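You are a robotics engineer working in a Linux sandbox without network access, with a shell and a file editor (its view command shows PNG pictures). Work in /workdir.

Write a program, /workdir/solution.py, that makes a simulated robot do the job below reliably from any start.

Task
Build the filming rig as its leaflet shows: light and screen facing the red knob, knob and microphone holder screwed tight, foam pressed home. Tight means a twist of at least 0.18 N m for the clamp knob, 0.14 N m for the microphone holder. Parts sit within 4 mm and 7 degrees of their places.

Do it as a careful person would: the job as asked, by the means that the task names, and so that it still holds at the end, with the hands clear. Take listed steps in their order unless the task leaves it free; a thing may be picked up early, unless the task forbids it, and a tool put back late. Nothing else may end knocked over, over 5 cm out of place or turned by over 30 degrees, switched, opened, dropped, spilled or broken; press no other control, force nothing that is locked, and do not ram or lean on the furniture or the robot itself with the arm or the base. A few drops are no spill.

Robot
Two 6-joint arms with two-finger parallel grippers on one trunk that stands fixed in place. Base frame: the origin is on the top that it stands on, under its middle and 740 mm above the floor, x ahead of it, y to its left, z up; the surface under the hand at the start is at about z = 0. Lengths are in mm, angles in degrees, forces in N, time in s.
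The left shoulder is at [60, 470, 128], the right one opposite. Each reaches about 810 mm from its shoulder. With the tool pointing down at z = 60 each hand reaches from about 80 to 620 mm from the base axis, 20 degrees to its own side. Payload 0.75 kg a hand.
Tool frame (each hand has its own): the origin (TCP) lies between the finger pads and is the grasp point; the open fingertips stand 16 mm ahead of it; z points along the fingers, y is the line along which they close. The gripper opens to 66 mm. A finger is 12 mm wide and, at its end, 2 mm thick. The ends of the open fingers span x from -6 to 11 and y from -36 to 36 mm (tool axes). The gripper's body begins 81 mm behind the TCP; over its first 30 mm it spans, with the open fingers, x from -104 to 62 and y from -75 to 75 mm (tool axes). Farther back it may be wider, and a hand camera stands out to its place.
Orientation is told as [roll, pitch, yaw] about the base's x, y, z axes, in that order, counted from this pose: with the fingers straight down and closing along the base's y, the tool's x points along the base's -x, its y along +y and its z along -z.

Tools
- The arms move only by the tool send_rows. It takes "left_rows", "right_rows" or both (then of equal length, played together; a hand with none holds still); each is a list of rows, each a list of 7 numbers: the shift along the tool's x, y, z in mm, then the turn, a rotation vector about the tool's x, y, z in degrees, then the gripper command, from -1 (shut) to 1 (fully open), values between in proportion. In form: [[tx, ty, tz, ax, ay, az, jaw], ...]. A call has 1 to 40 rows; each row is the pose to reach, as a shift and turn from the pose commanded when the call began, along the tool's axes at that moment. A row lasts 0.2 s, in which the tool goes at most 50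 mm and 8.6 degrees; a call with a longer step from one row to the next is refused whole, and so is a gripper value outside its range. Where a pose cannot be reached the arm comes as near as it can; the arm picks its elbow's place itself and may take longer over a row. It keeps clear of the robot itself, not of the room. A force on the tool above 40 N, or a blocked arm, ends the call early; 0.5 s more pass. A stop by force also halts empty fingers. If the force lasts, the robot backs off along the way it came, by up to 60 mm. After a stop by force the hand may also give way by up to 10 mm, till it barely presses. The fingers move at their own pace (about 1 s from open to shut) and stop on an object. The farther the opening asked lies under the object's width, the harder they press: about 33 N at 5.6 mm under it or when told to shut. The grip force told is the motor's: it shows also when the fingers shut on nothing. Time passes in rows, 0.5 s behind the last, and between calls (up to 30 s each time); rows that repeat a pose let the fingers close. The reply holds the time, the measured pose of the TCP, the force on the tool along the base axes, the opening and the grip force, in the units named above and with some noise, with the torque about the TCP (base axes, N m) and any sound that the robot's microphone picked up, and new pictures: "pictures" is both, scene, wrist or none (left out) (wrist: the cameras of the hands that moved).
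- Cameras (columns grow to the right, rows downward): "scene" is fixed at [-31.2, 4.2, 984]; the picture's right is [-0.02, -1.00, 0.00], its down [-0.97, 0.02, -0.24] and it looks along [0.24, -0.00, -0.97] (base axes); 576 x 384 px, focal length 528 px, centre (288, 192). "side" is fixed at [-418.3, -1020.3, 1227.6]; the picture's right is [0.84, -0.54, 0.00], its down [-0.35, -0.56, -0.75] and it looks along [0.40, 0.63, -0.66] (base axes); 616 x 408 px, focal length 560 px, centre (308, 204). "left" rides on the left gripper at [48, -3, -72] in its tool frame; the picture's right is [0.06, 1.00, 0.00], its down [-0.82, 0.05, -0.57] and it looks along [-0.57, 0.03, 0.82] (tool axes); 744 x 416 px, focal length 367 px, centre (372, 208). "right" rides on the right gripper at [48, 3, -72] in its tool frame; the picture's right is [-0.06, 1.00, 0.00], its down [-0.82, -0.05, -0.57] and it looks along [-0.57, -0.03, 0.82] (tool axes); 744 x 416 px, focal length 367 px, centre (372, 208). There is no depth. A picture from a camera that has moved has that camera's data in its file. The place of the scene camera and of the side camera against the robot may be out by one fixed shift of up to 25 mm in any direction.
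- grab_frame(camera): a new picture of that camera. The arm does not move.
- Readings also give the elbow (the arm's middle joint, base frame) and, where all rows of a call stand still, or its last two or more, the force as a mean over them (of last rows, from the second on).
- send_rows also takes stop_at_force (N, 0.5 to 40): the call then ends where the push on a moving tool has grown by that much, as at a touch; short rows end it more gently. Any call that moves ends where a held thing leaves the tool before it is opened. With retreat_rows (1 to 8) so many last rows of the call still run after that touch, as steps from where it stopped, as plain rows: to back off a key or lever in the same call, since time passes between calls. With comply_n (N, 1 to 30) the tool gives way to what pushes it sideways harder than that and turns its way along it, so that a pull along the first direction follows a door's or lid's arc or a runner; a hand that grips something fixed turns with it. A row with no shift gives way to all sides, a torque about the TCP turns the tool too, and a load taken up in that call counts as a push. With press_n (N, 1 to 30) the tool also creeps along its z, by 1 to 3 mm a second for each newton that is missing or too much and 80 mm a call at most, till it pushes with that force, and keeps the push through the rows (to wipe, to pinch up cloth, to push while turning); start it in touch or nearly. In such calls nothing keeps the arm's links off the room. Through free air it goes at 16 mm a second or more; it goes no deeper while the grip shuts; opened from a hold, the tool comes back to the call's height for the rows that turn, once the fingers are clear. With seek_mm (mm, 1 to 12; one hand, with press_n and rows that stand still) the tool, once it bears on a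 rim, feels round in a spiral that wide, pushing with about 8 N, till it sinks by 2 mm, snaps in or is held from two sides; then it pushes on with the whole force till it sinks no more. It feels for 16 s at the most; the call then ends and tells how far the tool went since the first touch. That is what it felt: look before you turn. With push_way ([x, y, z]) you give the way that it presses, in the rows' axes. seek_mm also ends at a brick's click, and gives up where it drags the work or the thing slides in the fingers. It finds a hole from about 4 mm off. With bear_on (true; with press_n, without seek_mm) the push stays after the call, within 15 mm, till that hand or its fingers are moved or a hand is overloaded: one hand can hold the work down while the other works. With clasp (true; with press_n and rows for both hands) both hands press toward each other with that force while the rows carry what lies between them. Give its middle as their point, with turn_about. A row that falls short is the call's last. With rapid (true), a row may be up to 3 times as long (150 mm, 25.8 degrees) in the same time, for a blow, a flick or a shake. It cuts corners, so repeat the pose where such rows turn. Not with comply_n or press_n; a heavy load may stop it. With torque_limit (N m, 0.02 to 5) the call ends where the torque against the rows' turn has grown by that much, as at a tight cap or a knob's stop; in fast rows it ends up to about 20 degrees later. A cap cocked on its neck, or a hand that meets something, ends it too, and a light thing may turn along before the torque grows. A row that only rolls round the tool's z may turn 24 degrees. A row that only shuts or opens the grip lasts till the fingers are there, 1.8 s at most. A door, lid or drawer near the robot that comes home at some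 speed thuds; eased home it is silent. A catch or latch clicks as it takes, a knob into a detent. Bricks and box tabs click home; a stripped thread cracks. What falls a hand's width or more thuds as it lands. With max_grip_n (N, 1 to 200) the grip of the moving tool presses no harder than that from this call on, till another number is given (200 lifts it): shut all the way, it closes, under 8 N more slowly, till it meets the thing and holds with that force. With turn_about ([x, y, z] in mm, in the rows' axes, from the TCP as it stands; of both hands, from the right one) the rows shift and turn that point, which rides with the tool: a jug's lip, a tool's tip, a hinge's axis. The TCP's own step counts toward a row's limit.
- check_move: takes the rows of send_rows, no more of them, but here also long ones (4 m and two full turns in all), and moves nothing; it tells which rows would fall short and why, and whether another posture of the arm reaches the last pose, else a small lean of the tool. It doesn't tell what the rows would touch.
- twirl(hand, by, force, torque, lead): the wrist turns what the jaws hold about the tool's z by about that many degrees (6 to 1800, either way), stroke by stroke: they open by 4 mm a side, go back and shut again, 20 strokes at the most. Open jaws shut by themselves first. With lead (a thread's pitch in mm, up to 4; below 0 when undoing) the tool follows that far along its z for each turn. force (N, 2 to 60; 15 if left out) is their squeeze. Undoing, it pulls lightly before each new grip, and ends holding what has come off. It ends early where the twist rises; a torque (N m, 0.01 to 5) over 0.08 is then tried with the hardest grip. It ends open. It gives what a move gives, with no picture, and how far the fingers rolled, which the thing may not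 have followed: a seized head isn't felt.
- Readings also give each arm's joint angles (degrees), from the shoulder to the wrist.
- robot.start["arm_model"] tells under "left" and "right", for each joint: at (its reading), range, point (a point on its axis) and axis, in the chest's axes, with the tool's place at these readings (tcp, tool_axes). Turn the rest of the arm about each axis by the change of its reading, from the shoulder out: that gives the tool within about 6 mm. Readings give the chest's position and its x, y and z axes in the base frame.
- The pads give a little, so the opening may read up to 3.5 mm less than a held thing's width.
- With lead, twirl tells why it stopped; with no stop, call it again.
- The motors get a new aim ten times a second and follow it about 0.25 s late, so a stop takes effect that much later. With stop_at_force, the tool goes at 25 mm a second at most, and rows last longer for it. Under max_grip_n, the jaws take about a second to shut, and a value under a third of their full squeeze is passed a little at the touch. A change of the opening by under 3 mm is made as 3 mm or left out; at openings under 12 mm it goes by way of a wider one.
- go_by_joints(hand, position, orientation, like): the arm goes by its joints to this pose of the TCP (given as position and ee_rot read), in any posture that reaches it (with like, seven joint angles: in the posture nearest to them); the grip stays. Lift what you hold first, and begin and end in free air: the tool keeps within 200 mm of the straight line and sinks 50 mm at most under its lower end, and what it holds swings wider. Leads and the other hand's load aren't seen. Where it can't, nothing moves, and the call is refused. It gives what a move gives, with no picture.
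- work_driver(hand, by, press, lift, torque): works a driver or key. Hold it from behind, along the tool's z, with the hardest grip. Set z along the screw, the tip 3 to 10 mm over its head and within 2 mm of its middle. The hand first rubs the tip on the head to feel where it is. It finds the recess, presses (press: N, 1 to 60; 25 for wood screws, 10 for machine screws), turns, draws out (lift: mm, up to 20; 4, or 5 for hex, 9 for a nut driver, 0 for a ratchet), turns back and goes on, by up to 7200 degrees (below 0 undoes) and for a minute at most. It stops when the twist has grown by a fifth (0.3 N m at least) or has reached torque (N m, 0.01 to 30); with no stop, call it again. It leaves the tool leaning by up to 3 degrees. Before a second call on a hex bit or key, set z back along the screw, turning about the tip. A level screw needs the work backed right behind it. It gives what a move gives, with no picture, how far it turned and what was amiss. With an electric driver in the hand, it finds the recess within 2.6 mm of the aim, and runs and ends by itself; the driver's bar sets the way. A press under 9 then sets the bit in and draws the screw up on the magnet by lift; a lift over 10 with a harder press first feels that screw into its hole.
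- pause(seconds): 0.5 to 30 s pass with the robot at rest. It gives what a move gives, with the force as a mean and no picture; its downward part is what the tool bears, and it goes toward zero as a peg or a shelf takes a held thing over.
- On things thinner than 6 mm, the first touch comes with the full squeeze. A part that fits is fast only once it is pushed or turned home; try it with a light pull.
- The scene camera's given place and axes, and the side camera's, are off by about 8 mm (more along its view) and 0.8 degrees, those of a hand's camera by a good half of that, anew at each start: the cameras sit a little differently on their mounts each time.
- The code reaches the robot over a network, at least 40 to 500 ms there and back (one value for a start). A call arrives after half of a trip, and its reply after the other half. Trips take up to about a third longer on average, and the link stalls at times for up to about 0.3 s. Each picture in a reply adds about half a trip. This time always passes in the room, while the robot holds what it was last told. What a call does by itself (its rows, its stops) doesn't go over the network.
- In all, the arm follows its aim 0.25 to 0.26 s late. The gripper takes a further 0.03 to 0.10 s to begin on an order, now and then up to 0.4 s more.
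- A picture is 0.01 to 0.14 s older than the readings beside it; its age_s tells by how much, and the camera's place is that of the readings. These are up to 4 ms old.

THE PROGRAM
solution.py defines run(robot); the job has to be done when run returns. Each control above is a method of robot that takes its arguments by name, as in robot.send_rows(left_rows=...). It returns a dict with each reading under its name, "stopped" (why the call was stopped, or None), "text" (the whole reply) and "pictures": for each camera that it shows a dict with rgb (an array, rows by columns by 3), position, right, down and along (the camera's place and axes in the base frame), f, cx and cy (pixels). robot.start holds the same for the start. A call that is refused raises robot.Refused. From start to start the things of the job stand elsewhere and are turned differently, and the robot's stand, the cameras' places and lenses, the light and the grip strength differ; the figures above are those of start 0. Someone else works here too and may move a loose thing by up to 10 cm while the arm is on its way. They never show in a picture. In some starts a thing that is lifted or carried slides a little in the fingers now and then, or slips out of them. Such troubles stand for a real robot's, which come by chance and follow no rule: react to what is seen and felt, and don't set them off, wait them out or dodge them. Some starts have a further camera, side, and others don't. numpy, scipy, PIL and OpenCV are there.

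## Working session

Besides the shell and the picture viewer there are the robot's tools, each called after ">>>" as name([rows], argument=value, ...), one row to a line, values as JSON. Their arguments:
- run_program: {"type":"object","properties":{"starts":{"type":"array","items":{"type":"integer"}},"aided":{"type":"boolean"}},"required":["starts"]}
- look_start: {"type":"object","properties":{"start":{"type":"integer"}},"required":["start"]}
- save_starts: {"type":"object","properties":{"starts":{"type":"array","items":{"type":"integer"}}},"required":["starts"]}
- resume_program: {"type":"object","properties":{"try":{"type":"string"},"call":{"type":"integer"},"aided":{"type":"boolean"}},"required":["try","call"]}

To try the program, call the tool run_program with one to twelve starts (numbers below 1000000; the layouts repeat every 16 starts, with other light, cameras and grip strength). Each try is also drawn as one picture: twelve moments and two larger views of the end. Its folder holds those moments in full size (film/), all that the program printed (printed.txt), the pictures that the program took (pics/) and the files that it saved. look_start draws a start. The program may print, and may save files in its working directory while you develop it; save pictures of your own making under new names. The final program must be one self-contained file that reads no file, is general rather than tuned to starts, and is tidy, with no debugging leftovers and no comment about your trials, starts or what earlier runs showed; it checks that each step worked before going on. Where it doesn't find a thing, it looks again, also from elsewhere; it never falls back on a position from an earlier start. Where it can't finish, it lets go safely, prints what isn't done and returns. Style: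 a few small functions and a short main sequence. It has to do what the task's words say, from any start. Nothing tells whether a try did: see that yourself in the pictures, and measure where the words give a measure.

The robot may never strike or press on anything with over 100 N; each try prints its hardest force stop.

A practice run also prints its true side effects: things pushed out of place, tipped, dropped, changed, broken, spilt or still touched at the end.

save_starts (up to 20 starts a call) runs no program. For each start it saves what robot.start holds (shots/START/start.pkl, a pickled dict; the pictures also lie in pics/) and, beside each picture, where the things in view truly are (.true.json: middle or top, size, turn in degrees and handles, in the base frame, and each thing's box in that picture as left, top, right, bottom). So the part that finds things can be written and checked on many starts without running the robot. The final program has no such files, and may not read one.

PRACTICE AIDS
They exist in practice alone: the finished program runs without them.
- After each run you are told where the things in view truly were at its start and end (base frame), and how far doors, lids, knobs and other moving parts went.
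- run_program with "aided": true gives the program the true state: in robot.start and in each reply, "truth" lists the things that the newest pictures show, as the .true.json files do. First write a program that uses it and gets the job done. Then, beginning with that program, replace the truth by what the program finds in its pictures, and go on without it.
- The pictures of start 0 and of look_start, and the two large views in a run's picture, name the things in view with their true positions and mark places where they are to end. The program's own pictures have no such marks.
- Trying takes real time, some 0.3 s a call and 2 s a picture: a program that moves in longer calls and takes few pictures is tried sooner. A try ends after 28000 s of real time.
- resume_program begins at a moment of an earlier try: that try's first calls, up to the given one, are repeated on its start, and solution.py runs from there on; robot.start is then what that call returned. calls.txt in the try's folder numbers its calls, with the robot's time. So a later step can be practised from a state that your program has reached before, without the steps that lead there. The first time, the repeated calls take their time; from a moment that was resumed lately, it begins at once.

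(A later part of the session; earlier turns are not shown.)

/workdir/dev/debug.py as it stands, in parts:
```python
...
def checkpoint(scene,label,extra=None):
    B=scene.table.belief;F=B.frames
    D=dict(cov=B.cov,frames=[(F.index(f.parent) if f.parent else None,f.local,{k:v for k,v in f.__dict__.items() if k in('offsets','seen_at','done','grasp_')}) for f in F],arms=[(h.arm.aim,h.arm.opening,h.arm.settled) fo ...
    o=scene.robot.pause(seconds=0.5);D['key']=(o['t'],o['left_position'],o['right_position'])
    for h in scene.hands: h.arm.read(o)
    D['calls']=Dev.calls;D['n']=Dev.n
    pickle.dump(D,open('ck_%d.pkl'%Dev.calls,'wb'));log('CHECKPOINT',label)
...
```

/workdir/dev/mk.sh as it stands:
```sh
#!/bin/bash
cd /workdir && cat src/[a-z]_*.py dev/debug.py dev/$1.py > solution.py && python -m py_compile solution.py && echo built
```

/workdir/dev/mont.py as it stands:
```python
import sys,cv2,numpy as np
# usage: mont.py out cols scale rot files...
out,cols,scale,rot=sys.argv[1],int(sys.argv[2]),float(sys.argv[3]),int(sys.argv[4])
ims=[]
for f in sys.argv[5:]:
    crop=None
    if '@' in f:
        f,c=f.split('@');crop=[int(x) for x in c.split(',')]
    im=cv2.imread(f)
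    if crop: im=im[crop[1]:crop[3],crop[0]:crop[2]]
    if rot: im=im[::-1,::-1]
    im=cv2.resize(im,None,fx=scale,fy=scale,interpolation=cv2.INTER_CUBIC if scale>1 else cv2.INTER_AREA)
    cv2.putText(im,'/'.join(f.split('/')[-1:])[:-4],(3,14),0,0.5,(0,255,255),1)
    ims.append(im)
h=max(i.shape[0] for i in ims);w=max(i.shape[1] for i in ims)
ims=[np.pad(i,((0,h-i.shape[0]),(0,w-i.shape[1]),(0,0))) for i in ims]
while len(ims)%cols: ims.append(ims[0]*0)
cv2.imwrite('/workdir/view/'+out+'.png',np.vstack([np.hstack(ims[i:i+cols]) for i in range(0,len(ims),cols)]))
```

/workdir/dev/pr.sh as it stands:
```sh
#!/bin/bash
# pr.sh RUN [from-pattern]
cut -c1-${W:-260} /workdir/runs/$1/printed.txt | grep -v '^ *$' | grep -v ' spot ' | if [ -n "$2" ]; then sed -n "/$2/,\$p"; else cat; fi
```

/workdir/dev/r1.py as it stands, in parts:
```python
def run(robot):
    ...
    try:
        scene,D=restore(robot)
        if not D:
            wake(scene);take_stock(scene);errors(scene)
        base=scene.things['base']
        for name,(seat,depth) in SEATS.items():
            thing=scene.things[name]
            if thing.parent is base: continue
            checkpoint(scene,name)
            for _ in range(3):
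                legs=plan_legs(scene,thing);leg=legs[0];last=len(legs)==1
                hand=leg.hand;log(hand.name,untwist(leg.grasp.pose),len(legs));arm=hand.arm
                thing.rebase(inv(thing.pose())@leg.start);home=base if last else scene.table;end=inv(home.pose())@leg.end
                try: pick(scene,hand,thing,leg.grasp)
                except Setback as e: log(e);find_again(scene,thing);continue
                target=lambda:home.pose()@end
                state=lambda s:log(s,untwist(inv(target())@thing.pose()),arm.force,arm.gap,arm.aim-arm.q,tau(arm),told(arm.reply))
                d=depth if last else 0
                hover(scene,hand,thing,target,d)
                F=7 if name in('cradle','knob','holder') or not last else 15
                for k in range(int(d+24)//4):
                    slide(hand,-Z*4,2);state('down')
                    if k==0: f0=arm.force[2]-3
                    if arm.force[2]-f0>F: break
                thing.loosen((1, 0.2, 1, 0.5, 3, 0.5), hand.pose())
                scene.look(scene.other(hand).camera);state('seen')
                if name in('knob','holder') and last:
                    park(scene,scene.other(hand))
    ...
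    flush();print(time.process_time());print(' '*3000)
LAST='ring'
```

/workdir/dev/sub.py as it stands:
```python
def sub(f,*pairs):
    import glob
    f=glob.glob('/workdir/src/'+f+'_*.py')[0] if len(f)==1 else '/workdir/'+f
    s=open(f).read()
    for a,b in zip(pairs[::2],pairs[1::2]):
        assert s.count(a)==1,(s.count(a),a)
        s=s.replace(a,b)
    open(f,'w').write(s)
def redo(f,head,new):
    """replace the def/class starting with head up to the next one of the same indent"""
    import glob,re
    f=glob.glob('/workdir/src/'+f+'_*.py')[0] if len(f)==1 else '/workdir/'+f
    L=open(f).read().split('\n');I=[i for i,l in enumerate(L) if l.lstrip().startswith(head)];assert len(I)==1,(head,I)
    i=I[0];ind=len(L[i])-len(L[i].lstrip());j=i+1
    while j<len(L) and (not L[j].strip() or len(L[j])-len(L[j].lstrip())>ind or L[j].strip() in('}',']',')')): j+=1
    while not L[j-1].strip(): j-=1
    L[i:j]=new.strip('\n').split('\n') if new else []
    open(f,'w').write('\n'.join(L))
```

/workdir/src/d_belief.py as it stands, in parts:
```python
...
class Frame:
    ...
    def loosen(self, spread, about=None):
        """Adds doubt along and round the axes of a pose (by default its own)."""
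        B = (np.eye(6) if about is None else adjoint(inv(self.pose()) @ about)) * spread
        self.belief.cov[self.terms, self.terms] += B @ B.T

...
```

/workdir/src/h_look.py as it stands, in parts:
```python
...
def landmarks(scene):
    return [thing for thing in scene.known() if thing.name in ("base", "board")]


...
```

```bash
cd /workdir && W=200 dev/pr.sh 018_start0 | grep -v settle | sed -E 's/ +/ /g'
```

```text
[230 475s] RESTORED /workdir/runs/017_start0/ck_230.pkl end
[231 476s] CHECKPOINT holder
[231 476s] plan holder 9 4 [ inf 5.02 5.08 5.03]
[231 476s] right [ 4.58 0. 58.76 163.14 0. -76.07] 2
 pic 43 right base 0.75/44 hold 0.61/168
 pic 44 right base 0.93/36 hold 0.65/196
[237 486s] at grasp [ 0.4 0.48 0.07 0.39 -0.02 -0.38] [0.8 1.8 3. ]
[238 488s] gripped holder 28.1 29 32.7
 pic 45 right hold 0.77/219 base 0.93/18
[240 490s] lifted [ 0.63 -0.35 -1.42 -0.58 1.89 0.58] 28.1 [-0.4 -1.7 -6.1]
 pic 46 right hold 0.93/231 base 0.81/37 foam 0.99/70
 pic 47 left hold 0.94/74 base 0.58/259 crad 0.70/292 foam 0.32/50
[244 502s] in hand [ 44.56 0.41 38.03 161.6 0.78 -78.28]
 pic 48 right hold 0.96/230 base 0.59/59 foam 0.98/62
 pic 49 left hold 0.97/69 base 0.59/260 crad 0.70/293 foam 0.31/50
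[248 507s] in hand [ 44.67 0.28 37.85 161.73 0.76 -78.35]
 pic 50 right hold 0.95/231 base 0.79/56 foam 0.98/63
 pic 51 left hold 0.90/72 base 0.59/258 crad 0.67/292 foam 0.29/50
[254 516s] hover [-0.06 -0.14 6.36 -0.07 -0.05 -0.05]
[255 518s] down [ 0.14 0.27 2. -0.04 -0.06 -0.1 ] [0.3 2. 2.7] 28.1 [ 0.32 0.78 0.67 -0.8 -0.16 0.82] [ 0.23 -0.83 -1.12 -0.41 0.18 0.01] 
[256 519s] down [-0.25 -0.27 0.01 0.01 0.2 0.2 ] [-1.1 -0.4 6.8] 28.1 [ 0.24 1.02 0.69 -0.6 -0.35 1.09] [ 0.03 -1.81 -0.88 -0.33 0.84 -0.05] 
 pic 52 left hold 0.91/69 base 0.59/258 crad 0.67/292 foam 0.29/50
[257 519s] seen [-0.43 -0.21 0.15 0.06 0.38 0.21] [-1.1 -0.4 6.8] 28.1 [ 0.24 1.02 0.69 -0.6 -0.35 1.09] [ 0.03 -1.81 -0.88 -0.33 0.84 -0.05] 
 pic 53 left base 0.59/258 crad 0.68/292 hold 0.98/111 foam 0.30/50
 pic 54 right base 0.69/115 hold 0.83/166 foam 1.00/71
[261 523s] placed [-0.88 -0.44 0.33 0.2 0.1 0.1 ] [ 0.1 -0.6 -6.5] 41.9 [ 0.21 -1.07 -0.02 0.08 -0.19 0.22] [ 0.06 1.68 1.33 0.68 -0.77 0.01] 
[261 523s] errors base [-4. 1. 0.] crad [-5. 2. 0.] knob [-5. 1. -0.] boar [-5. 2. 0.] post [-4. 2. -1.] ring [-4. 2. -1.] phon [-5. 2. 0.] hold [-6. 1. 0.] micr [-4. 2. -1.] foam [-4. 
[261 523s] plan holder 16 4 [1.16]
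[261 523s] right [ 0. 0. 54. 0. 180. 0.] 1
 pic 55 right hold 0.84/196 foam 1.00/41
 pic 56 right hold 0.84/229 foam 1.00/43
[269 543s] at grasp [ 0.07 -0.73 -0.39 -0.22 -0.01 -0.19] [1.4 1.7 4.2]
[270 544s] gripped holder 28.3 29 32.8
 pic 57 right hold 0.91/298
[272 547s] lifted [-0.33 -0.29 -0.43 -1.45 -0.17 -0.09] 28.3 [-1.2 -0.2 -6.4]
 pic 58 right hold 0.88/297 base 0.83/202 boar 0.96/25 phon 0.64/14 micr 0.66/55
 pic 59 left hold 0.83/84 base 0.88/289 crad 0.87/233 knob 1.00/84 boar 0.91/45 post 0.47/39 micr 0.70/74
[276 559s] in hand [ 0.02 1.29 53.89 -0.19 -179.51 2.51]
 pic 60 right hold 0.85/297 base 0.86/184 boar 1.00/22 micr 0.45/39
 pic 61 left hold 0.79/84 base 0.94/279 crad 0.88/233 knob 0.99/84 boar 0.88/46 post 0.47/39 micr 0.68/74
[279 562s] in hand [ 0.05 1.24 53.84 -0.08 -179.5 2.43]
 pic 62 right hold 0.83/297 base 0.86/176 boar 1.00/23 micr 0.53/39
 pic 63 left hold 0.82/84 base 0.94/278 crad 0.87/233 knob 0.99/84 boar 0.89/46 post 0.49/39 micr 0.68/74
[289 580s] hover [ 0.16 -0.06 16.05 -0.01 0. 0.05]
[290 582s] down [-0.03 0.57 11.91 -0.03 0.09 0.05] [1.3 2.8 3.1] 28.3 [ 0.05 0.21 0.92 -0. -0.84 0.04] [-0.18 -1.19 -1.58 -0.05 -0.37 -0.02] 
[291 583s] down [-0.66 0.63 8.3 0. -0. 0.12] [0.3 2.4 3.4] 28.3 [ 0.02 0.42 0.7 -0.01 -0.72 0.08] [ 0.13 -1.31 -1.48 0.14 -0.26 0.03] 
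[292 585s] down [-0.52 0.55 4.54 -0.04 0.15 0.12] [-0.2 1.3 4.4] 28.3 [ 0.04 0.3 0.93 -0.01 -0.99 0.1 ] [ 0.27 -1.8 -1.48 0.2 -0.14 -0.04] 
[293 586s] down [-0.41 0.49 4.53 -0.05 -0.01 0.16] [-0.2 -0.5 17.2] 28.3 [ 0.02 0.71 1.13 0.05 -1.46 0.11] [ 0.06 -6.74 -4.12 0.07 0.51 -0.04] 
 pic 64 left hold 0.91/83 base 0.96/260 crad 0.89/233 knob 1.00/83 boar 0.88/46 post 0.45/39 micr 0.68/74
[294 586s] seen [-1.16 0.63 3.94 0.07 1.92 0.11] [-0.2 -0.5 17.2] 28.3 [ 0.02 0.71 1.13 0.05 -1.46 0.11] [ 0.06 -6.74 -4.12 0.07 0.51 -0.04] 
[296 596s] stroke 114.99 0.31 0.01 [ 0.9 3. 10. ] [ 0.4 1.3 57.38]
[302 616s] stroke 396.27 0.54 -0.02 [1.2 2.3 5.3] [ 0.14 0.14 54.21]
[307 635s] stroke 675.37 0.1 -0.01 [2.6 2. 9.3] [ 0.46 0.27 54.79]
[312 653s] stroke 954.79 0.31 -0.01 [ 0.7 -2.8 2.1] [-0.65 -0.85 53.19]
[317 670s] stroke 1234.06 0.37 -0.05 [1.5 1.8 9.6] [-0.18 0.18 54.32]
[322 686s] STOP send_rows stopped in row 29 (right hand): the torque grew by the amount asked; the commanded pose is now the measured one
[322 686s] stroke 1436.44 0.0 0.22 [-1.5 -2.9 -0.5] [-0.77 0.88 55.04]
[323 688s] nip 52.71 0.99 0.05 
[324 689s] nip 52.9 1.8 -0.21 
[325 690s] nip 53.0 2.7 -0.3 
[326 691s] nip 54.1 2.59 -0.3 
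[327 692s] nip 55.33 2.37 -0.33 
[328 694s] nip 56.03 2.67 -0.29 
 pic 65 left base 0.99/96 crad 0.97/75 knob 1.00/23 hold 0.94/43 boar 0.87/166 post 0.94/46 ring 0.99/351 phon 0.93/45 micr 0.92/29
 pic 66 right base 1.00/169 crad 0.70/317 knob 0.95/71 hold 0.77/199 boar 0.99/68
[332 697s] placed [-0.65 0.46 0.5 0.12 0.33 0. ] [ 1.1 -0.4 -5.6] 41.6 [ 0.06 -1.21 -0.54 -0.03 0.15 1.09] [-0.47 2.12 1.43 -0.31 -0.2 -0.02] 
[332 697s] errors base [-4. 1. 0.] crad [-3. 2. 0.] knob [-4. 1. 0.] hold [-4. 1. 0.] boar [-4. 1. 0.] post [-3. 1. -1.] ring [-3. 2. -1.] phon [-4. 1. 0.] micr [-4. 1. -1.] foam [-4. -
[333 699s] CHECKPOINT post
[333 699s] plan post 35 36 [1.65]
[333 699s] right [ -0.85 0. 88.53 173.87 0. -46.59] 1
 pic 67 right base 0.96/62 crad 0.84/52 knob 0.98/58 boar 0.84/218 post 1.00/103 ring 0.95/263 phon 0.92/94 micr 0.88/121
 pic 68 right base 0.89/59 crad 0.86/52 knob 0.96/33 boar 0.86/213 post 0.93/111 ring 0.86/231 phon 0.90/100 micr 0.86/124
[340 711s] at grasp [-1.12 -0.25 -1.34 -0.22 -0.29 0.07] [-0.2 -7.9 1. ]
[341 712s] gripped post 14.8 16 33.5
 pic 69 right post 0.94/149 base 0.98/47 crad 1.00/32 boar 0.97/173 ring 0.92/166 phon 0.85/106 micr 0.85/169
[343 714s] lifted [ 1.17 -0.18 0.11 -0.35 -0.07 0.26] 14.8 [ 0.4 -0.6 -5.3]
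 pic 70 right post 0.90/148 base 0.99/89 foam 1.00/55
 pic 71 left post 1.00/60 base 0.98/179 crad 0.95/181 knob 1.00/32 hold 0.91/96 foam 1.00/37
[347 724s] in hand [ 46.37 0.57 76.09 173.32 -0.33 -46.44]
 pic 72 right post 0.89/149 base 0.99/105 crad 0.68/15 foam 1.00/60
 pic 73 left post 1.00/59 base 1.00/169 crad 0.95/180 knob 1.00/30 hold 0.90/96 foam 1.00/37
[352 730s] in hand [ 46.37 0.53 76.05 173.4 -0.1 -46.44]
 pic 74 right post 0.87/151 base 0.99/106 crad 0.72/16 foam 1.00/60
 pic 75 left post 0.98/59 base 0.99/168 crad 0.95/180 knob 1.00/30 hold 0.89/96 foam 1.00/37
[355 733s] hover [ 0.29 0.26 34.23 -0.06 -0.18 -0.11]
[356 735s] down [ 0.86 -0.59 30.41 0.03 -0.18 0.07] [0.4 1.5 3.3] 14.8 [ 0.24 0.52 0.56 -0.64 0.33 1.29] [ 0.09 -1.18 -1.29 -0.23 -0.13 0.03] 
[357 736s] down [ 1.04 -0.53 25.84 -0.03 -0.14 0.04] [0.9 0.4 3.1] 14.8 [ 0.21 0.54 0.4 -0.56 0.47 1.12] [-0.32 -1.14 -1.02 -0.31 0.03 0.02] 
[358 738s] down [ 0.79 -0.7 21.81 -0.02 -0.15 -0.07] [-0.2 1.4 2.6] 14.8 [ 0.23 0.46 0.51 -0.58 0.39 1.06] [ 0.3 -0.84 -0.92 -0.06 -0.05 -0.01] 
[359 739s] down [ 0.59 -0.38 18.21 -0. -0.08 0.01] [0.7 2.1 3.7] 14.8 [ 0.23 0.54 0.45 -0.51 0.4 1.12] [ 0.13 -1.39 -1.63 -0.28 -0.28 0.05] 
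[360 740s] down [ 0.75 -0.77 14.2 -0.09 -0.08 0.03] [0.7 1.4 4. ] 14.8 [ 0.21 0.56 0.43 -0.51 0.48 1.08] [-0.05 -1.49 -1.5 -0.33 -0.1 0.03] 
[361 742s] down [ 0.73 -0.64 9.86 0. -0.13 0.11] [0.8 0. 4. ] 14.8 [ 0.23 0.5 0.46 -0.55 0.48 1.22] [-0.4 -1.41 -1.06 -0.38 0.22 -0.01] 
[362 743s] down [ 0.89 -0.14 6.79 -0.07 -0.06 -0.01] [0.4 2.4 4.4] 14.8 [ 0.2 0.7 0.35 -0.51 0.4 1.07] [ 0.35 -1.7 -1.89 -0.36 -0.32 -0.01] 
[363 744s] down [ 0.6 -0.39 2.1 -0.05 -0.04 0.05] [1.3 0.8 3.4] 14.8 [ 0.22 0.59 0.35 -0.44 0.51 1.06] [-0.39 -1.26 -1.23 -0.42 0.01 0.02] 
[364 746s] down [ 0.35 -0.69 0.4 0.04 0.17 0.32] [0. 1.2 9.6] 14.8 [ 0.1 0.75 0.53 -0.31 0.23 1.32] [ 0.18 -3.7 -2.93 -0.6 -0.01 -0.04] 
[365 747s] down [-1.15 -1.08 0.22 -0.06 0.54 0.42] [-1.3 0.5 12.8] 14.8 [ 0.09 1.07 0.76 -0.09 -0.07 1.49] [ 0.42 -4.88 -3.43 -0.73 0.27 -0.07] 
[366 749s] down [-2.42 -2.03 -0.01 -0.48 0.92 0.45] [-2. -0.1 18.4] 14.9 [ 0.09 1.53 0.77 0.16 -0.06 1.38] [ 0.5 -7.16 -4.85 -1.09 0.4 -0.08] 
 pic 76 left post 1.00/31 base 0.99/169 crad 0.97/180 knob 1.00/30 hold 0.84/96 foam 1.00/37
[367 749s] seen [-0.19 -1.95 0.05 -0.45 -0.93 0.41] [-2. -0.1 18.4] 14.9 [ 0.09 1.53 0.77 0.16 -0.06 1.38] [ 0.5 -7.16 -4.85 -1.09 0.4 -0.08] 
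 pic 77 left base 0.98/169 crad 0.98/180 knob 1.00/30 hold 0.88/96 post 1.00/66 foam 1.00/37
 pic 78 right base 0.98/127 crad 0.74/98 knob 1.00/15 post 0.91/94 foam 1.00/57
[371 754s] placed [ 0.06 -0.15 -0.14 0. 0.06 -0.07] [-0.1 0.2 -5.7] 28.8 [ 0.15 -1.12 -0.72 -0. 0.95 0.9 ] [ 0.22 2.12 1.58 0.44 -0.19 -0.04] 
[371 754s] errors base [-4. 1. 0.] crad [-3. 2. 0.] knob [-3. 1. 0.] hold [-4. 1. 0.] post [-4. 1. -1.] boar [-3. 2. 0.] ring [-3. 2. -1.] phon [-3. 2. 0.] micr [-4. 1. -1.] foam [-4. -
[372 755s] CHECKPOINT ring
[372 755s] plan ring 137 201 [2.36]
[372 755s] left [ -6.41 -8.84 159. -89. 15.69 -15.69] 1
 pic 79 left ring 0.90/208!20
 pic 80 left ring 0.99/162
[380 778s] at grasp [ 0.5 -0.03 -0.68 -0.16 0.17 -0.18] [-1.6 -8.4 -4.5]
[381 780s] gripped ring 23.8 23 32.6
 pic 81 left ring 0.99/61
[383 782s] lifted [-1.07 0.13 1.09 -0.02 -1.59 0.11] 23.8 [-0.8 -0.1 -7.9]
 pic 82 left ring 0.98/61
 pic 83 right ring 0.90/175 base 0.99/123 crad 0.84/107 hold 0.83/116 post 0.94/82 boar 1.00/91 phon 0.88/32 micr 0.29/23
[388 800s] in hand [ 1.51 159.13 11.92 89.01 -16.7 16.84]
 pic 84 left ring 1.00/61
 pic 85 right ring 0.88/173 base 0.99/123 crad 0.80/107 hold 0.83/116 post 0.93/82 boar 1.00/86 phon 0.89/23 micr 0.70/38
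[394 810s] in hand [ 1.53 159.12 12.28 89.1 -16.82 16.93]
 pic 86 left ring 1.00/60
 pic 87 right ring 0.86/173 base 0.99/123 crad 0.78/107 hold 0.85/116 post 0.94/69 boar 0.99/83 phon 0.93/19 micr 0.59/37
[401 821s] hover [ 0.13 -0.28 28.33 0.13 0.03 -0.02]
[402 823s] down [ 0.18 0.01 26.56 0.34 0.15 -0.02] [ 2.1 -2.6 2.6] 23.8 [-0.16 -0.79 1. -0.19 -0. 0.53] [ 0.77 -1.05 -1.25 -0.46 -0.63 0.05] 
[403 824s] down [ 0.89 0.27 24.41 0.47 0.29 -0.11] [ 0.7 -1.2 2.2] 23.8 [-0.09 -0.6 1. -0.23 -0.01 0.53] [ 0.3 -1.1 -0.95 -0.29 -0.3 0.07] 
[404 826s] down [ 1.09 0.69 21.06 0.64 0.39 -0.2 ] [ 0.1 -2.1 2.5] 23.8 [-0.07 -0.58 1. -0.13 -0.12 0.35] [-0.28 -1.22 -1.07 -0.35 -0.22 0.04] 
[405 827s] down [ 1.68 0.15 16.04 0.53 0.16 -0.08] [ 1.9 -2. 3.5] 23.8 [-0.07 -0.53 0.71 0.02 -0.03 0.33] [ 0.74 -1.71 -1.58 -0.62 -0.4 0.04] 
[406 828s] down [ 1.37 0.7 12.09 0.63 0.22 -0.06] [ 1.7 -1.7 2.2] 23.8 [-0.06 -0.59 0.79 0.1 -0.02 0.22] [ 0.73 -0.97 -1.03 -0.36 -0.47 0.05] 
[407 830s] down [ 2.47 -1.16 6.18 0.01 -0.06 -0.29] [-6. 6.6 -0.1] 23.8 [-0.08 -0.69 0.92 -0.52 -0.1 1.01] [-1.63 -1.06 0.87 0.46 1.25 0.03] 
[408 831s] down [ 1.9 -0.54 3.73 0.09 0.17 -0.4 ] [-1.1 1.1 1.7] 23.8 [-0.07 -0.7 1.27 -0.74 -0.12 1.17] [-0.22 -1.21 -0.51 -0.08 0.19 0.07] 
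[409 832s] down [ 1.4 0.45 1.63 0.39 0.31 -0.43] [-0.4 0.4 2.5] 23.8 [-0.07 -0.69 1.46 -0.61 -0.2 1.05] [-0. -1.55 -0.89 -0.29 0.1 0.04] 
[410 834s] down [ 0.95 1.75 1.35 0.88 0.49 -0.36] [0. 0.1 4.3] 23.8 [-0.06 -0.48 1.55 -0.32 -0.22 0.83] [ 0.17 -2.62 -1.67 -0.55 0.12 0.11] 
[411 835s] down [ 0.77 2.73 1.3 1.41 0.32 -0.21] [ 2.6 -1.9 7.7] 23.8 [-0.12 -0.27 1.55 0.17 -0.3 0.76] [ 1.21 -4.17 -3.18 -1.18 -0.28 0.07] 
[412 837s] down [ 0.76 2.88 1.21 1.65 0.3 -0.21] [ 1.8 -1.2 8.3] 23.8 [-0.17 0.01 1.68 0.2 -0.36 1.03] [ 0.93 -4.61 -3.26 -1.15 -0.08 0.06] 
 pic 88 right ring 0.66/197 base 0.99/122 crad 0.71/95 hold 0.83/116 post 0.98/32 boar 1.00/73
[413 837s] seen [ 0.63 1.54 1.19 1.7 0.43 -1.94] [ 1.8 -1.2 8.3] 23.8 [-0.17 0.01 1.68 0.2 -0.36 1.03] [ 0.93 -4.61 -3.26 -1.15 -0.08 0.06] 
 pic 89 left ring 0.85/310
 pic 90 right base 0.98/122 crad 0.75/95 hold 0.83/116 post 0.95/32 ring 0.64/195!19 boar 1.00/73
[417 840s] placed [-0.08 0.39 0.82 1.09 0.57 -0.51] [ 7.9 -9.8 -2.3] 37.6 [ 0.18 -2.84 0.89 0.16 0.07 0.83] [ 1.76 2.58 -0.73 -0.57 -2.33 -0.02] 
[417 840s] errors base [-4. 1. 0.] crad [-3. 2. 0.] knob [-3. 1. 0.] hold [-4. 1. 0.] post [-4. 1. -1.] ring [-4. 2. -0.] boar [-3. 2. 0.] phon [-3. 2. 0.] micr [-4. 1. -1.] foam [-4. -
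[418 842s] CHECKPOINT end
19.922025743
```

```bash
cd /workdir && python dev/mont.py a 2 0.6 0 runs/018_start0/v0{47,59,62,83,88,89}.jpg
```

```text
(no output)
```

View /workdir/view/a.png

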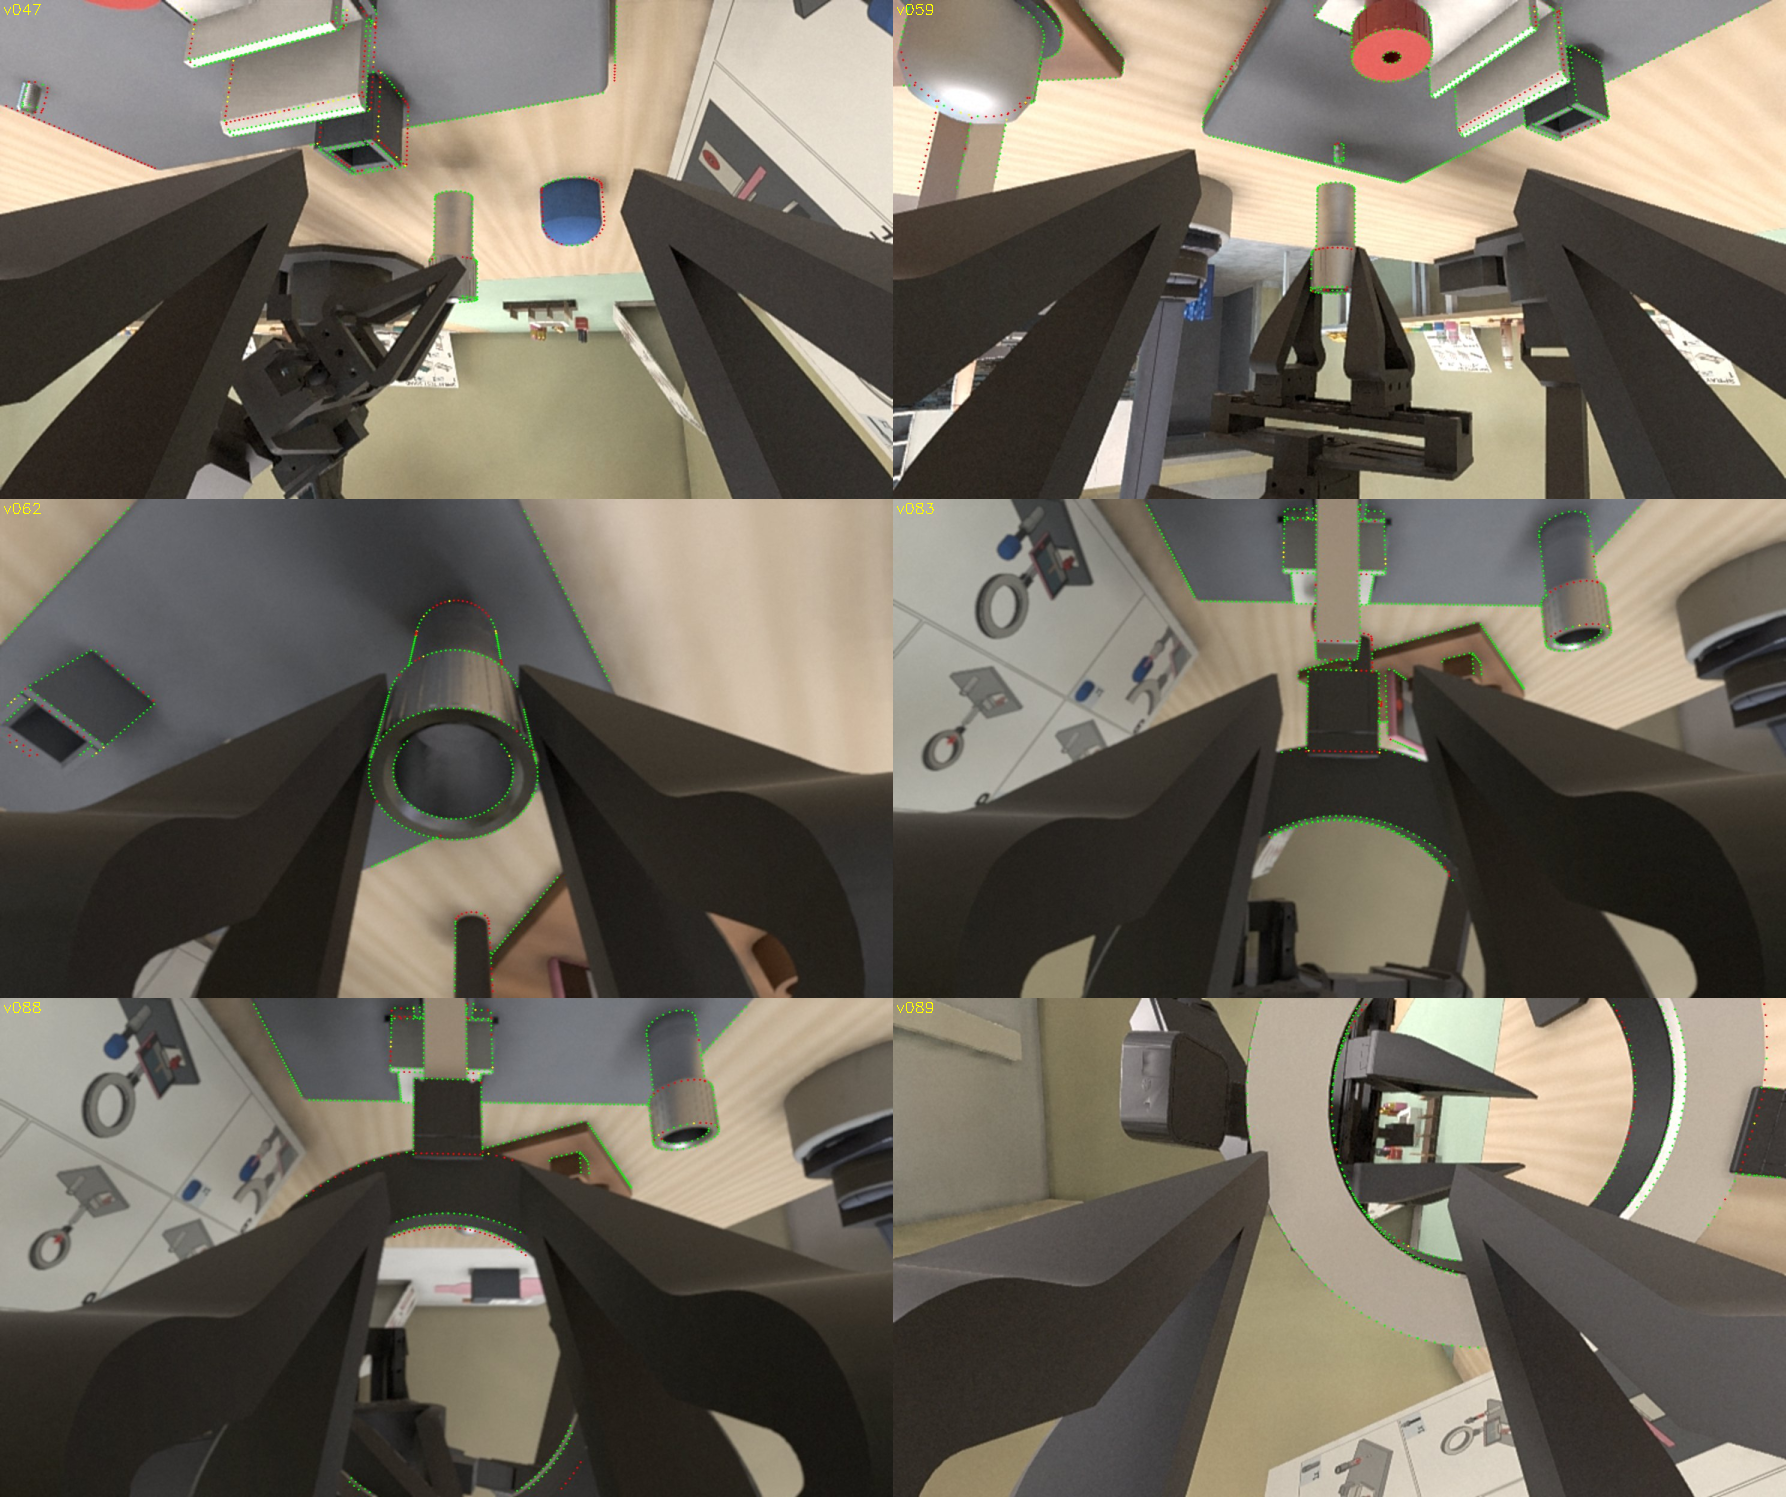

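```bash
cd /workdir && python - <<'E'
import sys;sys.path.insert(0,'dev')
from sub import *
sub('dev/r1.py',"LAST='ring'","LAST='foam'","""            checkpoint(scene,name)
""","""            checkpoint(scene,name)
            for t in landmarks(scene): t.loosen((1,1,0,0,0,.7))
""","name in('cradle','knob','holder')","name in('cradle','knob','holder','phone')")
E
dev/mk.sh r1
```

```text
built
```

>>> resume_program(try="018_start0", call=418, aided=true)

```text
start 0: the program ran to its end; ended at 986 s after 59 calls; force stops 0; side effects: none; picture: runs/019_start0/film.png
truly, at the start (base frame, mm): filming rig base middle [272.0, -69.0, 22.0], turned 179.0 degrees; square post middle [181.0, 113.0, 60.0], turned -56.0 degrees; ring light middle [261.0, 227.0, 104.0], turned -56.0 degrees; phone cradle middle [43.0, -121.0, 17.0], turned -34.0 degrees; phone middle [208.0, 191.0, 47.0], turned -56.0 degrees; microphone middle [277.0, 94.0, 45.0], turned -21.0 degrees; clamp knob middle [281.0, -249.0, 13.0], turned 106.0 degrees; microphone holder middle [147.0, -244.0, 14.0], turned -112.0 degrees; foam cover middle [369.0, -291.0, 21.0], turned -9.0 degrees; leaflet middle [525.0, -94.0, 133.0], turned -89.0 degrees; parts board middle [208.0, 191.0, 20.0], turned -56.0 degrees
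truly, at the end (base frame, mm): filming rig base middle [272.0, -69.0, 22.0], turned 179.0 degrees; square post middle [301.0, -117.0, 64.0], turned -91.0 degrees; ring light middle [301.0, -117.0, 175.0], turned 179.0 degrees; phone cradle middle [302.0, -40.0, 33.0], turned 179.0 degrees; phone middle [302.0, 54.0, 11.0], turned -3.0 degrees; microphone middle [366.0, 136.0, 15.0], turned -19.0 degrees; clamp knob middle [302.0, -17.0, 35.0], turned -105.0 degrees; microphone holder middle [180.0, -68.0, 48.0], turned -60.0 degrees; foam cover middle [369.0, -291.0, 21.0], turned -9.0 degrees; parts board middle [207.0, 190.0, 20.0], turned -56.0 degrees; label feeder middle [160.0, 808.0, 38.0], turned -90.0 degrees
```

```bash
cd /workdir && W=200 dev/pr.sh 019_start0 | grep -v settle | sed -E 's/ +/ /g'
```

```text
[418 842s] RESTORED /workdir/runs/018_start0/ck_418.pkl end
[419 843s] CHECKPOINT phone
[419 843s] plan phone 75 18 [8.77 8.75]
[419 843s] left [ 0.85 0. 64.53 0. 150. 0. ] 2
 pic 91 left base 0.89/73 crad 0.90/16 knob 1.00/21 ring 0.97/34 boar 0.85/399 phon 0.98/143 micr 0.84/138
 pic 92 left base 0.86/66 crad 0.94/18 knob 1.00/29 ring 1.00/23 boar 0.81/387 phon 1.00/171 micr 0.85/134
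[427 862s] at grasp [ 0.51 -1.12 -0.41 0.02 0.12 0.24] [-0.7 -0.7 4.4]
[428 863s] gripped phone 8.5 9 32.9
 pic 93 left phon 0.98/179 base 0.95/50 boar 0.87/303 micr 0.56/16
[430 866s] lifted [-0.47 -0.05 -0.45 -0.39 -0.69 -0.08] 8.5 [ 1.1 -1.8 -8.6]
 pic 94 left phon 0.98/178 ring 0.87/193 foam 0.65/17
 pic 95 right phon 0.98/117 base 1.00/37 crad 0.88/44 knob 0.91/51 boar 1.00/32 micr 0.81/85
[434 878s] in hand [ 31.4 0.54 55.63 0.14 -150.53 0.78]
 pic 96 left phon 0.99/175 ring 0.89/193 foam 0.73/22
 pic 97 right phon 0.96/126 base 1.00/38 crad 0.89/49 knob 0.88/51 boar 1.00/32 micr 0.79/85
[440 887s] in hand [ 31.3 0.55 55.78 0.2 -150.52 0.75]
 pic 98 left phon 0.99/175 ring 0.90/200 foam 1.00/22
 pic 99 right phon 0.98/127 base 1.00/38 crad 0.87/49 knob 0.91/51 boar 0.97/32 micr 0.79/85
[445 894s] hover [ 0.31 -0.33 5.91 0.03 0.21 0.1 ]
[446 896s] down [ 0.69 -0.62 1.9 0.02 0.16 0.08] [ 5.2 -15.2 9.6] 8.5 [-0.71 -3.48 2.24 0.9 -1.41 -0.45] [-0.21 -0.8 -3.9 0.01 -3.5 0.02] 
[447 897s] down [ 0.15 -0.51 -2.22 0.08 0.18 0.07] [ 5.6 -16. 10.4] 8.5 [-0.68 -3.35 2.03 0.84 -1.36 -0.44] [-0.12 -1.1 -4.39 0.06 -3.77 -0.03] 
[448 899s] down [-0.34 -0.42 -5.47 0.07 0.15 0.08] [ 5.4 -15.5 9.3] 8.5 [-0.68 -3.27 2.06 0.84 -1.44 -0.44] [-0.19 -0.72 -4.05 0.01 -3.57 0.03] 
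[449 900s] down [ -0.58 -0.53 -10.15 0.08 0.17 0.05] [ 5.7 -15.4 7.4] 8.5 [-0.65 -3.17 1.77 0.82 -1.28 -0.43] [-0.02 0.2 -3.42 0.03 -3.34 0.01] 
[450 901s] down [ -0.95 -0.52 -13.94 0.07 0.18 0.05] [ 5.5 -15.1 7.9] 8.5 [-0.65 -3.1 1.72 0.83 -1.29 -0.43] [-0.03 -0.2 -3.69 0.07 -3.34 0. ] 
[451 903s] down [ -1.34 -0.6 -18.61 0.13 0.19 0.03] [ 4.7 -15.4 8.6] 8.5 [-0.6 -2.97 1.39 0.78 -1.12 -0.41] [-0.47 -0.64 -4.1 -0.08 -3.44 0.01] 
 pic 100 right phon 0.88/120 base 1.00/38 crad 0.85/49 knob 0.91/51 boar 0.97/32 micr 0.81/85
[452 903s] seen [ -1.31 0.31 -17.64 0.75 0.65 0.55] [ 4.7 -15.4 8.6] 8.5 [-0.6 -2.97 1.39 0.78 -1.12 -0.41] [-0.47 -0.64 -4.1 -0.08 -3.44 0.01] 
 pic 101 left ring 0.98/341 phon 0.21/108 foam 1.00/20
 pic 102 right base 0.69/38 crad 0.85/49 knob 0.94/51 boar 0.91/32 phon 0.14/109 micr 0.12/85
[456 906s] placed [ -1.45 0.43 -14.62 0.69 0.18 0.53] [-1.7 6.2 -8.3] 22.3 [-0.92 -1.4 1.29 1.18 -0.99 -0.33] [ 0.21 2.05 2.85 -0.03 1.78 0.01] 
[456 906s] errors base [-4. 1. 0.] crad [-3. 2. 0.] knob [-3. 1. 0.] hold [-4. 1. 0.] post [-3. 1. -1.] ring [-4. 2. 0.] boar [-4. 1. 0.] phon [-63. -53. 304.] micr [-93. -41. 29.] foam 
[456 906s] plan phone 96 18 [5.09]
[456 906s] right [ 52.53 0. 59.15 -0. -120. -0. ] 1
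 pic 103 right base 0.90/47 crad 0.87/163 knob 0.99/41 ring 0.97/74 boar 0.87/207 phon 0.30/121
[460 927s] the phone isn't where it was
 pic 104 left base 0.95/139 crad 0.87/238 hold 0.97/37 post 0.85/23 ring 0.85/224 boar 1.00/70 micr 0.15/109
 pic 105 left base 0.87/112 crad 0.65/76 knob 0.53/32 hold 0.97/75 ring 1.00/43 boar 0.88/304 micr 0.28/113
 pic 106 left base 0.99/135 crad 0.93/167 knob 0.99/54 post 0.89/27 ring 0.96/175 boar 0.98/106 micr 0.31/92
 pic 107 right base 0.96/195 crad 0.88/283 knob 0.97/62 hold 0.92/34 post 0.73/34 ring 0.92/142 boar 0.74/302 micr 0.19/122
 pic 108 right base 0.92/172 crad 0.70/114 hold 0.61/102 post 0.91/24 ring 0.86/40 boar 0.81/154 micr 0.19/44 foam 1.00/23
 pic 109 right base 0.95/100 crad 0.92/30 knob 0.96/47 hold 0.85/38 ring 0.63/360 boar 0.86/92
[477 986s] find phone 0.63 [-66.93 487.27 4.5 ] [89.97 -2.83 -2.83]
[477 986s] plan phone 0 18 [inf]
Traceback (most recent call last):
 File "solution.py", line 1603, in run
 legs=plan_legs(scene,thing);leg=legs[0];last=len(legs)==1
 File "solution.py", line 1264, in plan_legs
 raise Setback(f"no hand can bring the {thing.name} to its place")
<run_path>.Setback: no hand can bring the phone to its place
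13.484631676
```

```bash
cd /workdir && W=200 dev/pr.sh 018_start0 | grep -E "settle|hover|grasp|in hand|CHECK" | sed -E 's/ +/ /g' | cut -c1-100 | sed -n '18,80p'
```

```text
[279 562s] in hand [ 0.05 1.24 53.84 -0.08 -179.5 2.43]
[280 565s] settle [-0.94 -1.01 -1.77] [ 0. 0.03 0.32 0.15 -0.2 -0.16]
[281 567s] settle [0.47 1.09 1.77] [ 0.17 -0.15 -0.14 -0.35 -0. 0.25]
[282 569s] settle [ 0.63 -0.47 -0.5 ] [-0.13 0.09 -0.04 0.05 0.08 -0.04]
[283 571s] settle [-0.4 0.78 0.03] [-0.05 -0.06 0.07 0.24 -0.24 -0.06]
[284 573s] settle [-0.17 -0.7 0.28] [-0.07 -0.03 -0.02 0.13 0.2 -0.06]
[285 575s] settle [0.33 0.83 0.58] [ 0.03 0.07 -0.23 -0.07 0.1 0.04]
[286 578s] settle [ 0.11 -0.92 -0.47] [-0.02 0.02 0.08 -0.05 0.08 -0.05]
[287 580s] settle [0.08 0.19 0.02] [-0.03 0.01 -0.02 0.04 -0.02 -0.13]
[289 580s] hover [ 0.16 -0.06 16.05 -0.01 0. 0.05]
[299 604s] settle [ 1.35 -0.29 0.68] [-0.1 -0.1 0.01 -0.2 -0.03 0.18]
[300 606s] settle [-0.21 -0.22 -0.55] [ 0.02 0.05 0.04 -0. -0. 0.07]
[305 624s] settle [-0.33 0.19 -0.11] [ 0.1 0.06 -0.06 -0.1 0.06 0.06]
[310 643s] settle [ 0.07 -0.1 0.48] [ 0.07 -0.23 0.25 -0.19 -0.32 0.08]
[315 660s] settle [-0.07 0.1 -0.23] [-0.14 0.18 -0.23 0.36 0.3 -0.26]
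[320 678s] settle [-0.34 0.5 -0.3 ] [ 0.15 -0. 0.07 -0.2 -0.22 0.04]
[333 699s] CHECKPOINT post
[338 707s] settle [-1.89 -0.25 0.82] [ 0.06 -0.48 0.66 0.3 -0.62 -0.89]
[339 709s] settle [-0.01 0.89 0.12] [ 0.03 0.08 -0.1 -0.12 -0.14 0.12]
[340 711s] at grasp [-1.12 -0.25 -1.34 -0.22 -0.29 0.07] [-0.2 -7.9 1. ]
[347 724s] in hand [ 46.37 0.57 76.09 173.32 -0.33 -46.44]
[348 726s] settle [-1.47 2.55 0.89] [ 0.04 -0.45 0.39 0.29 -0.97 -0.96]
[349 728s] settle [ 0.95 0.2 -0.33] [-0.09 0.44 -0.56 0.09 0.46 -0.15]
[350 730s] settle [0.07 0.01 0.24] [ 0.03 -0.15 0.19 -0.12 -0.16 0.24]
[352 730s] in hand [ 46.37 0.53 76.05 173.4 -0.1 -46.44]
[353 733s] settle [-0.09 -0.24 -0.03] [-0.1 -0.06 0.05 0.16 -0.06 -0.09]
[355 733s] hover [ 0.29 0.26 34.23 -0.06 -0.18 -0.11]
[372 755s] CHECKPOINT ring
[378 774s] settle [ 1.54 -1.73 -0.23] [ 0.34 0.01 -0.4 0.08 -0.41 0.45]
[379 776s] settle [0.32 0.53 0.05] [-0.01 -0.17 0.29 0.18 -0.14 -0.34]
[380 778s] at grasp [ 0.5 -0.03 -0.68 -0.16 0.17 -0.18] [-1.6 -8.4 -4.5]
[388 800s] in hand [ 1.51 159.13 11.92 89.01 -16.7 16.84]
[389 803s] settle [-1.64 -1.37 -6.29] [-0.17 0.92 -0.58 0.22 0.07 -0.48]
[390 805s] settle [ 0.16 0.44 -5.5 ] [ 0.11 0.67 -0.2 0.01 0.13 -0.38]
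[391 807s] settle [ 1.04 -0.14 0.79] [-0.06 -0.22 0.12 0.13 -0.26 0.34]
[392 810s] settle [-0.15 -0.15 2.63] [ 0.05 -0.23 0.13 -0.27 0.26 0.34]
[394 810s] in hand [ 1.53 159.12 12.28 89.1 -16.82 16.93]
[395 812s] settle [-0.79 -0.25 2.03] [-0.1 -0.26 0.08 -0.03 -0.22 -0.13]
[396 814s] settle [ 0.78 -0.38 -1.39] [ 0.07 0.24 -0.09 -0.13 0.16 0.25]
[397 816s] settle [-0.54 0.18 -3.09] [-0.08 0.24 -0.02 0.16 -0.25 -0.35]
[398 819s] settle [ 0.85 0.56 -1.94] [ 0.05 0.23 -0.24 0.36 -0.03 -0.32]
[399 821s] settle [0. 0.23 0.28] [ 0.03 -0.09 0.16 -0.12 0.07 0.18]
[401 821s] hover [ 0.13 -0.28 28.33 0.13 0.03 -0.02]
[418 842s] CHECKPOINT end
```

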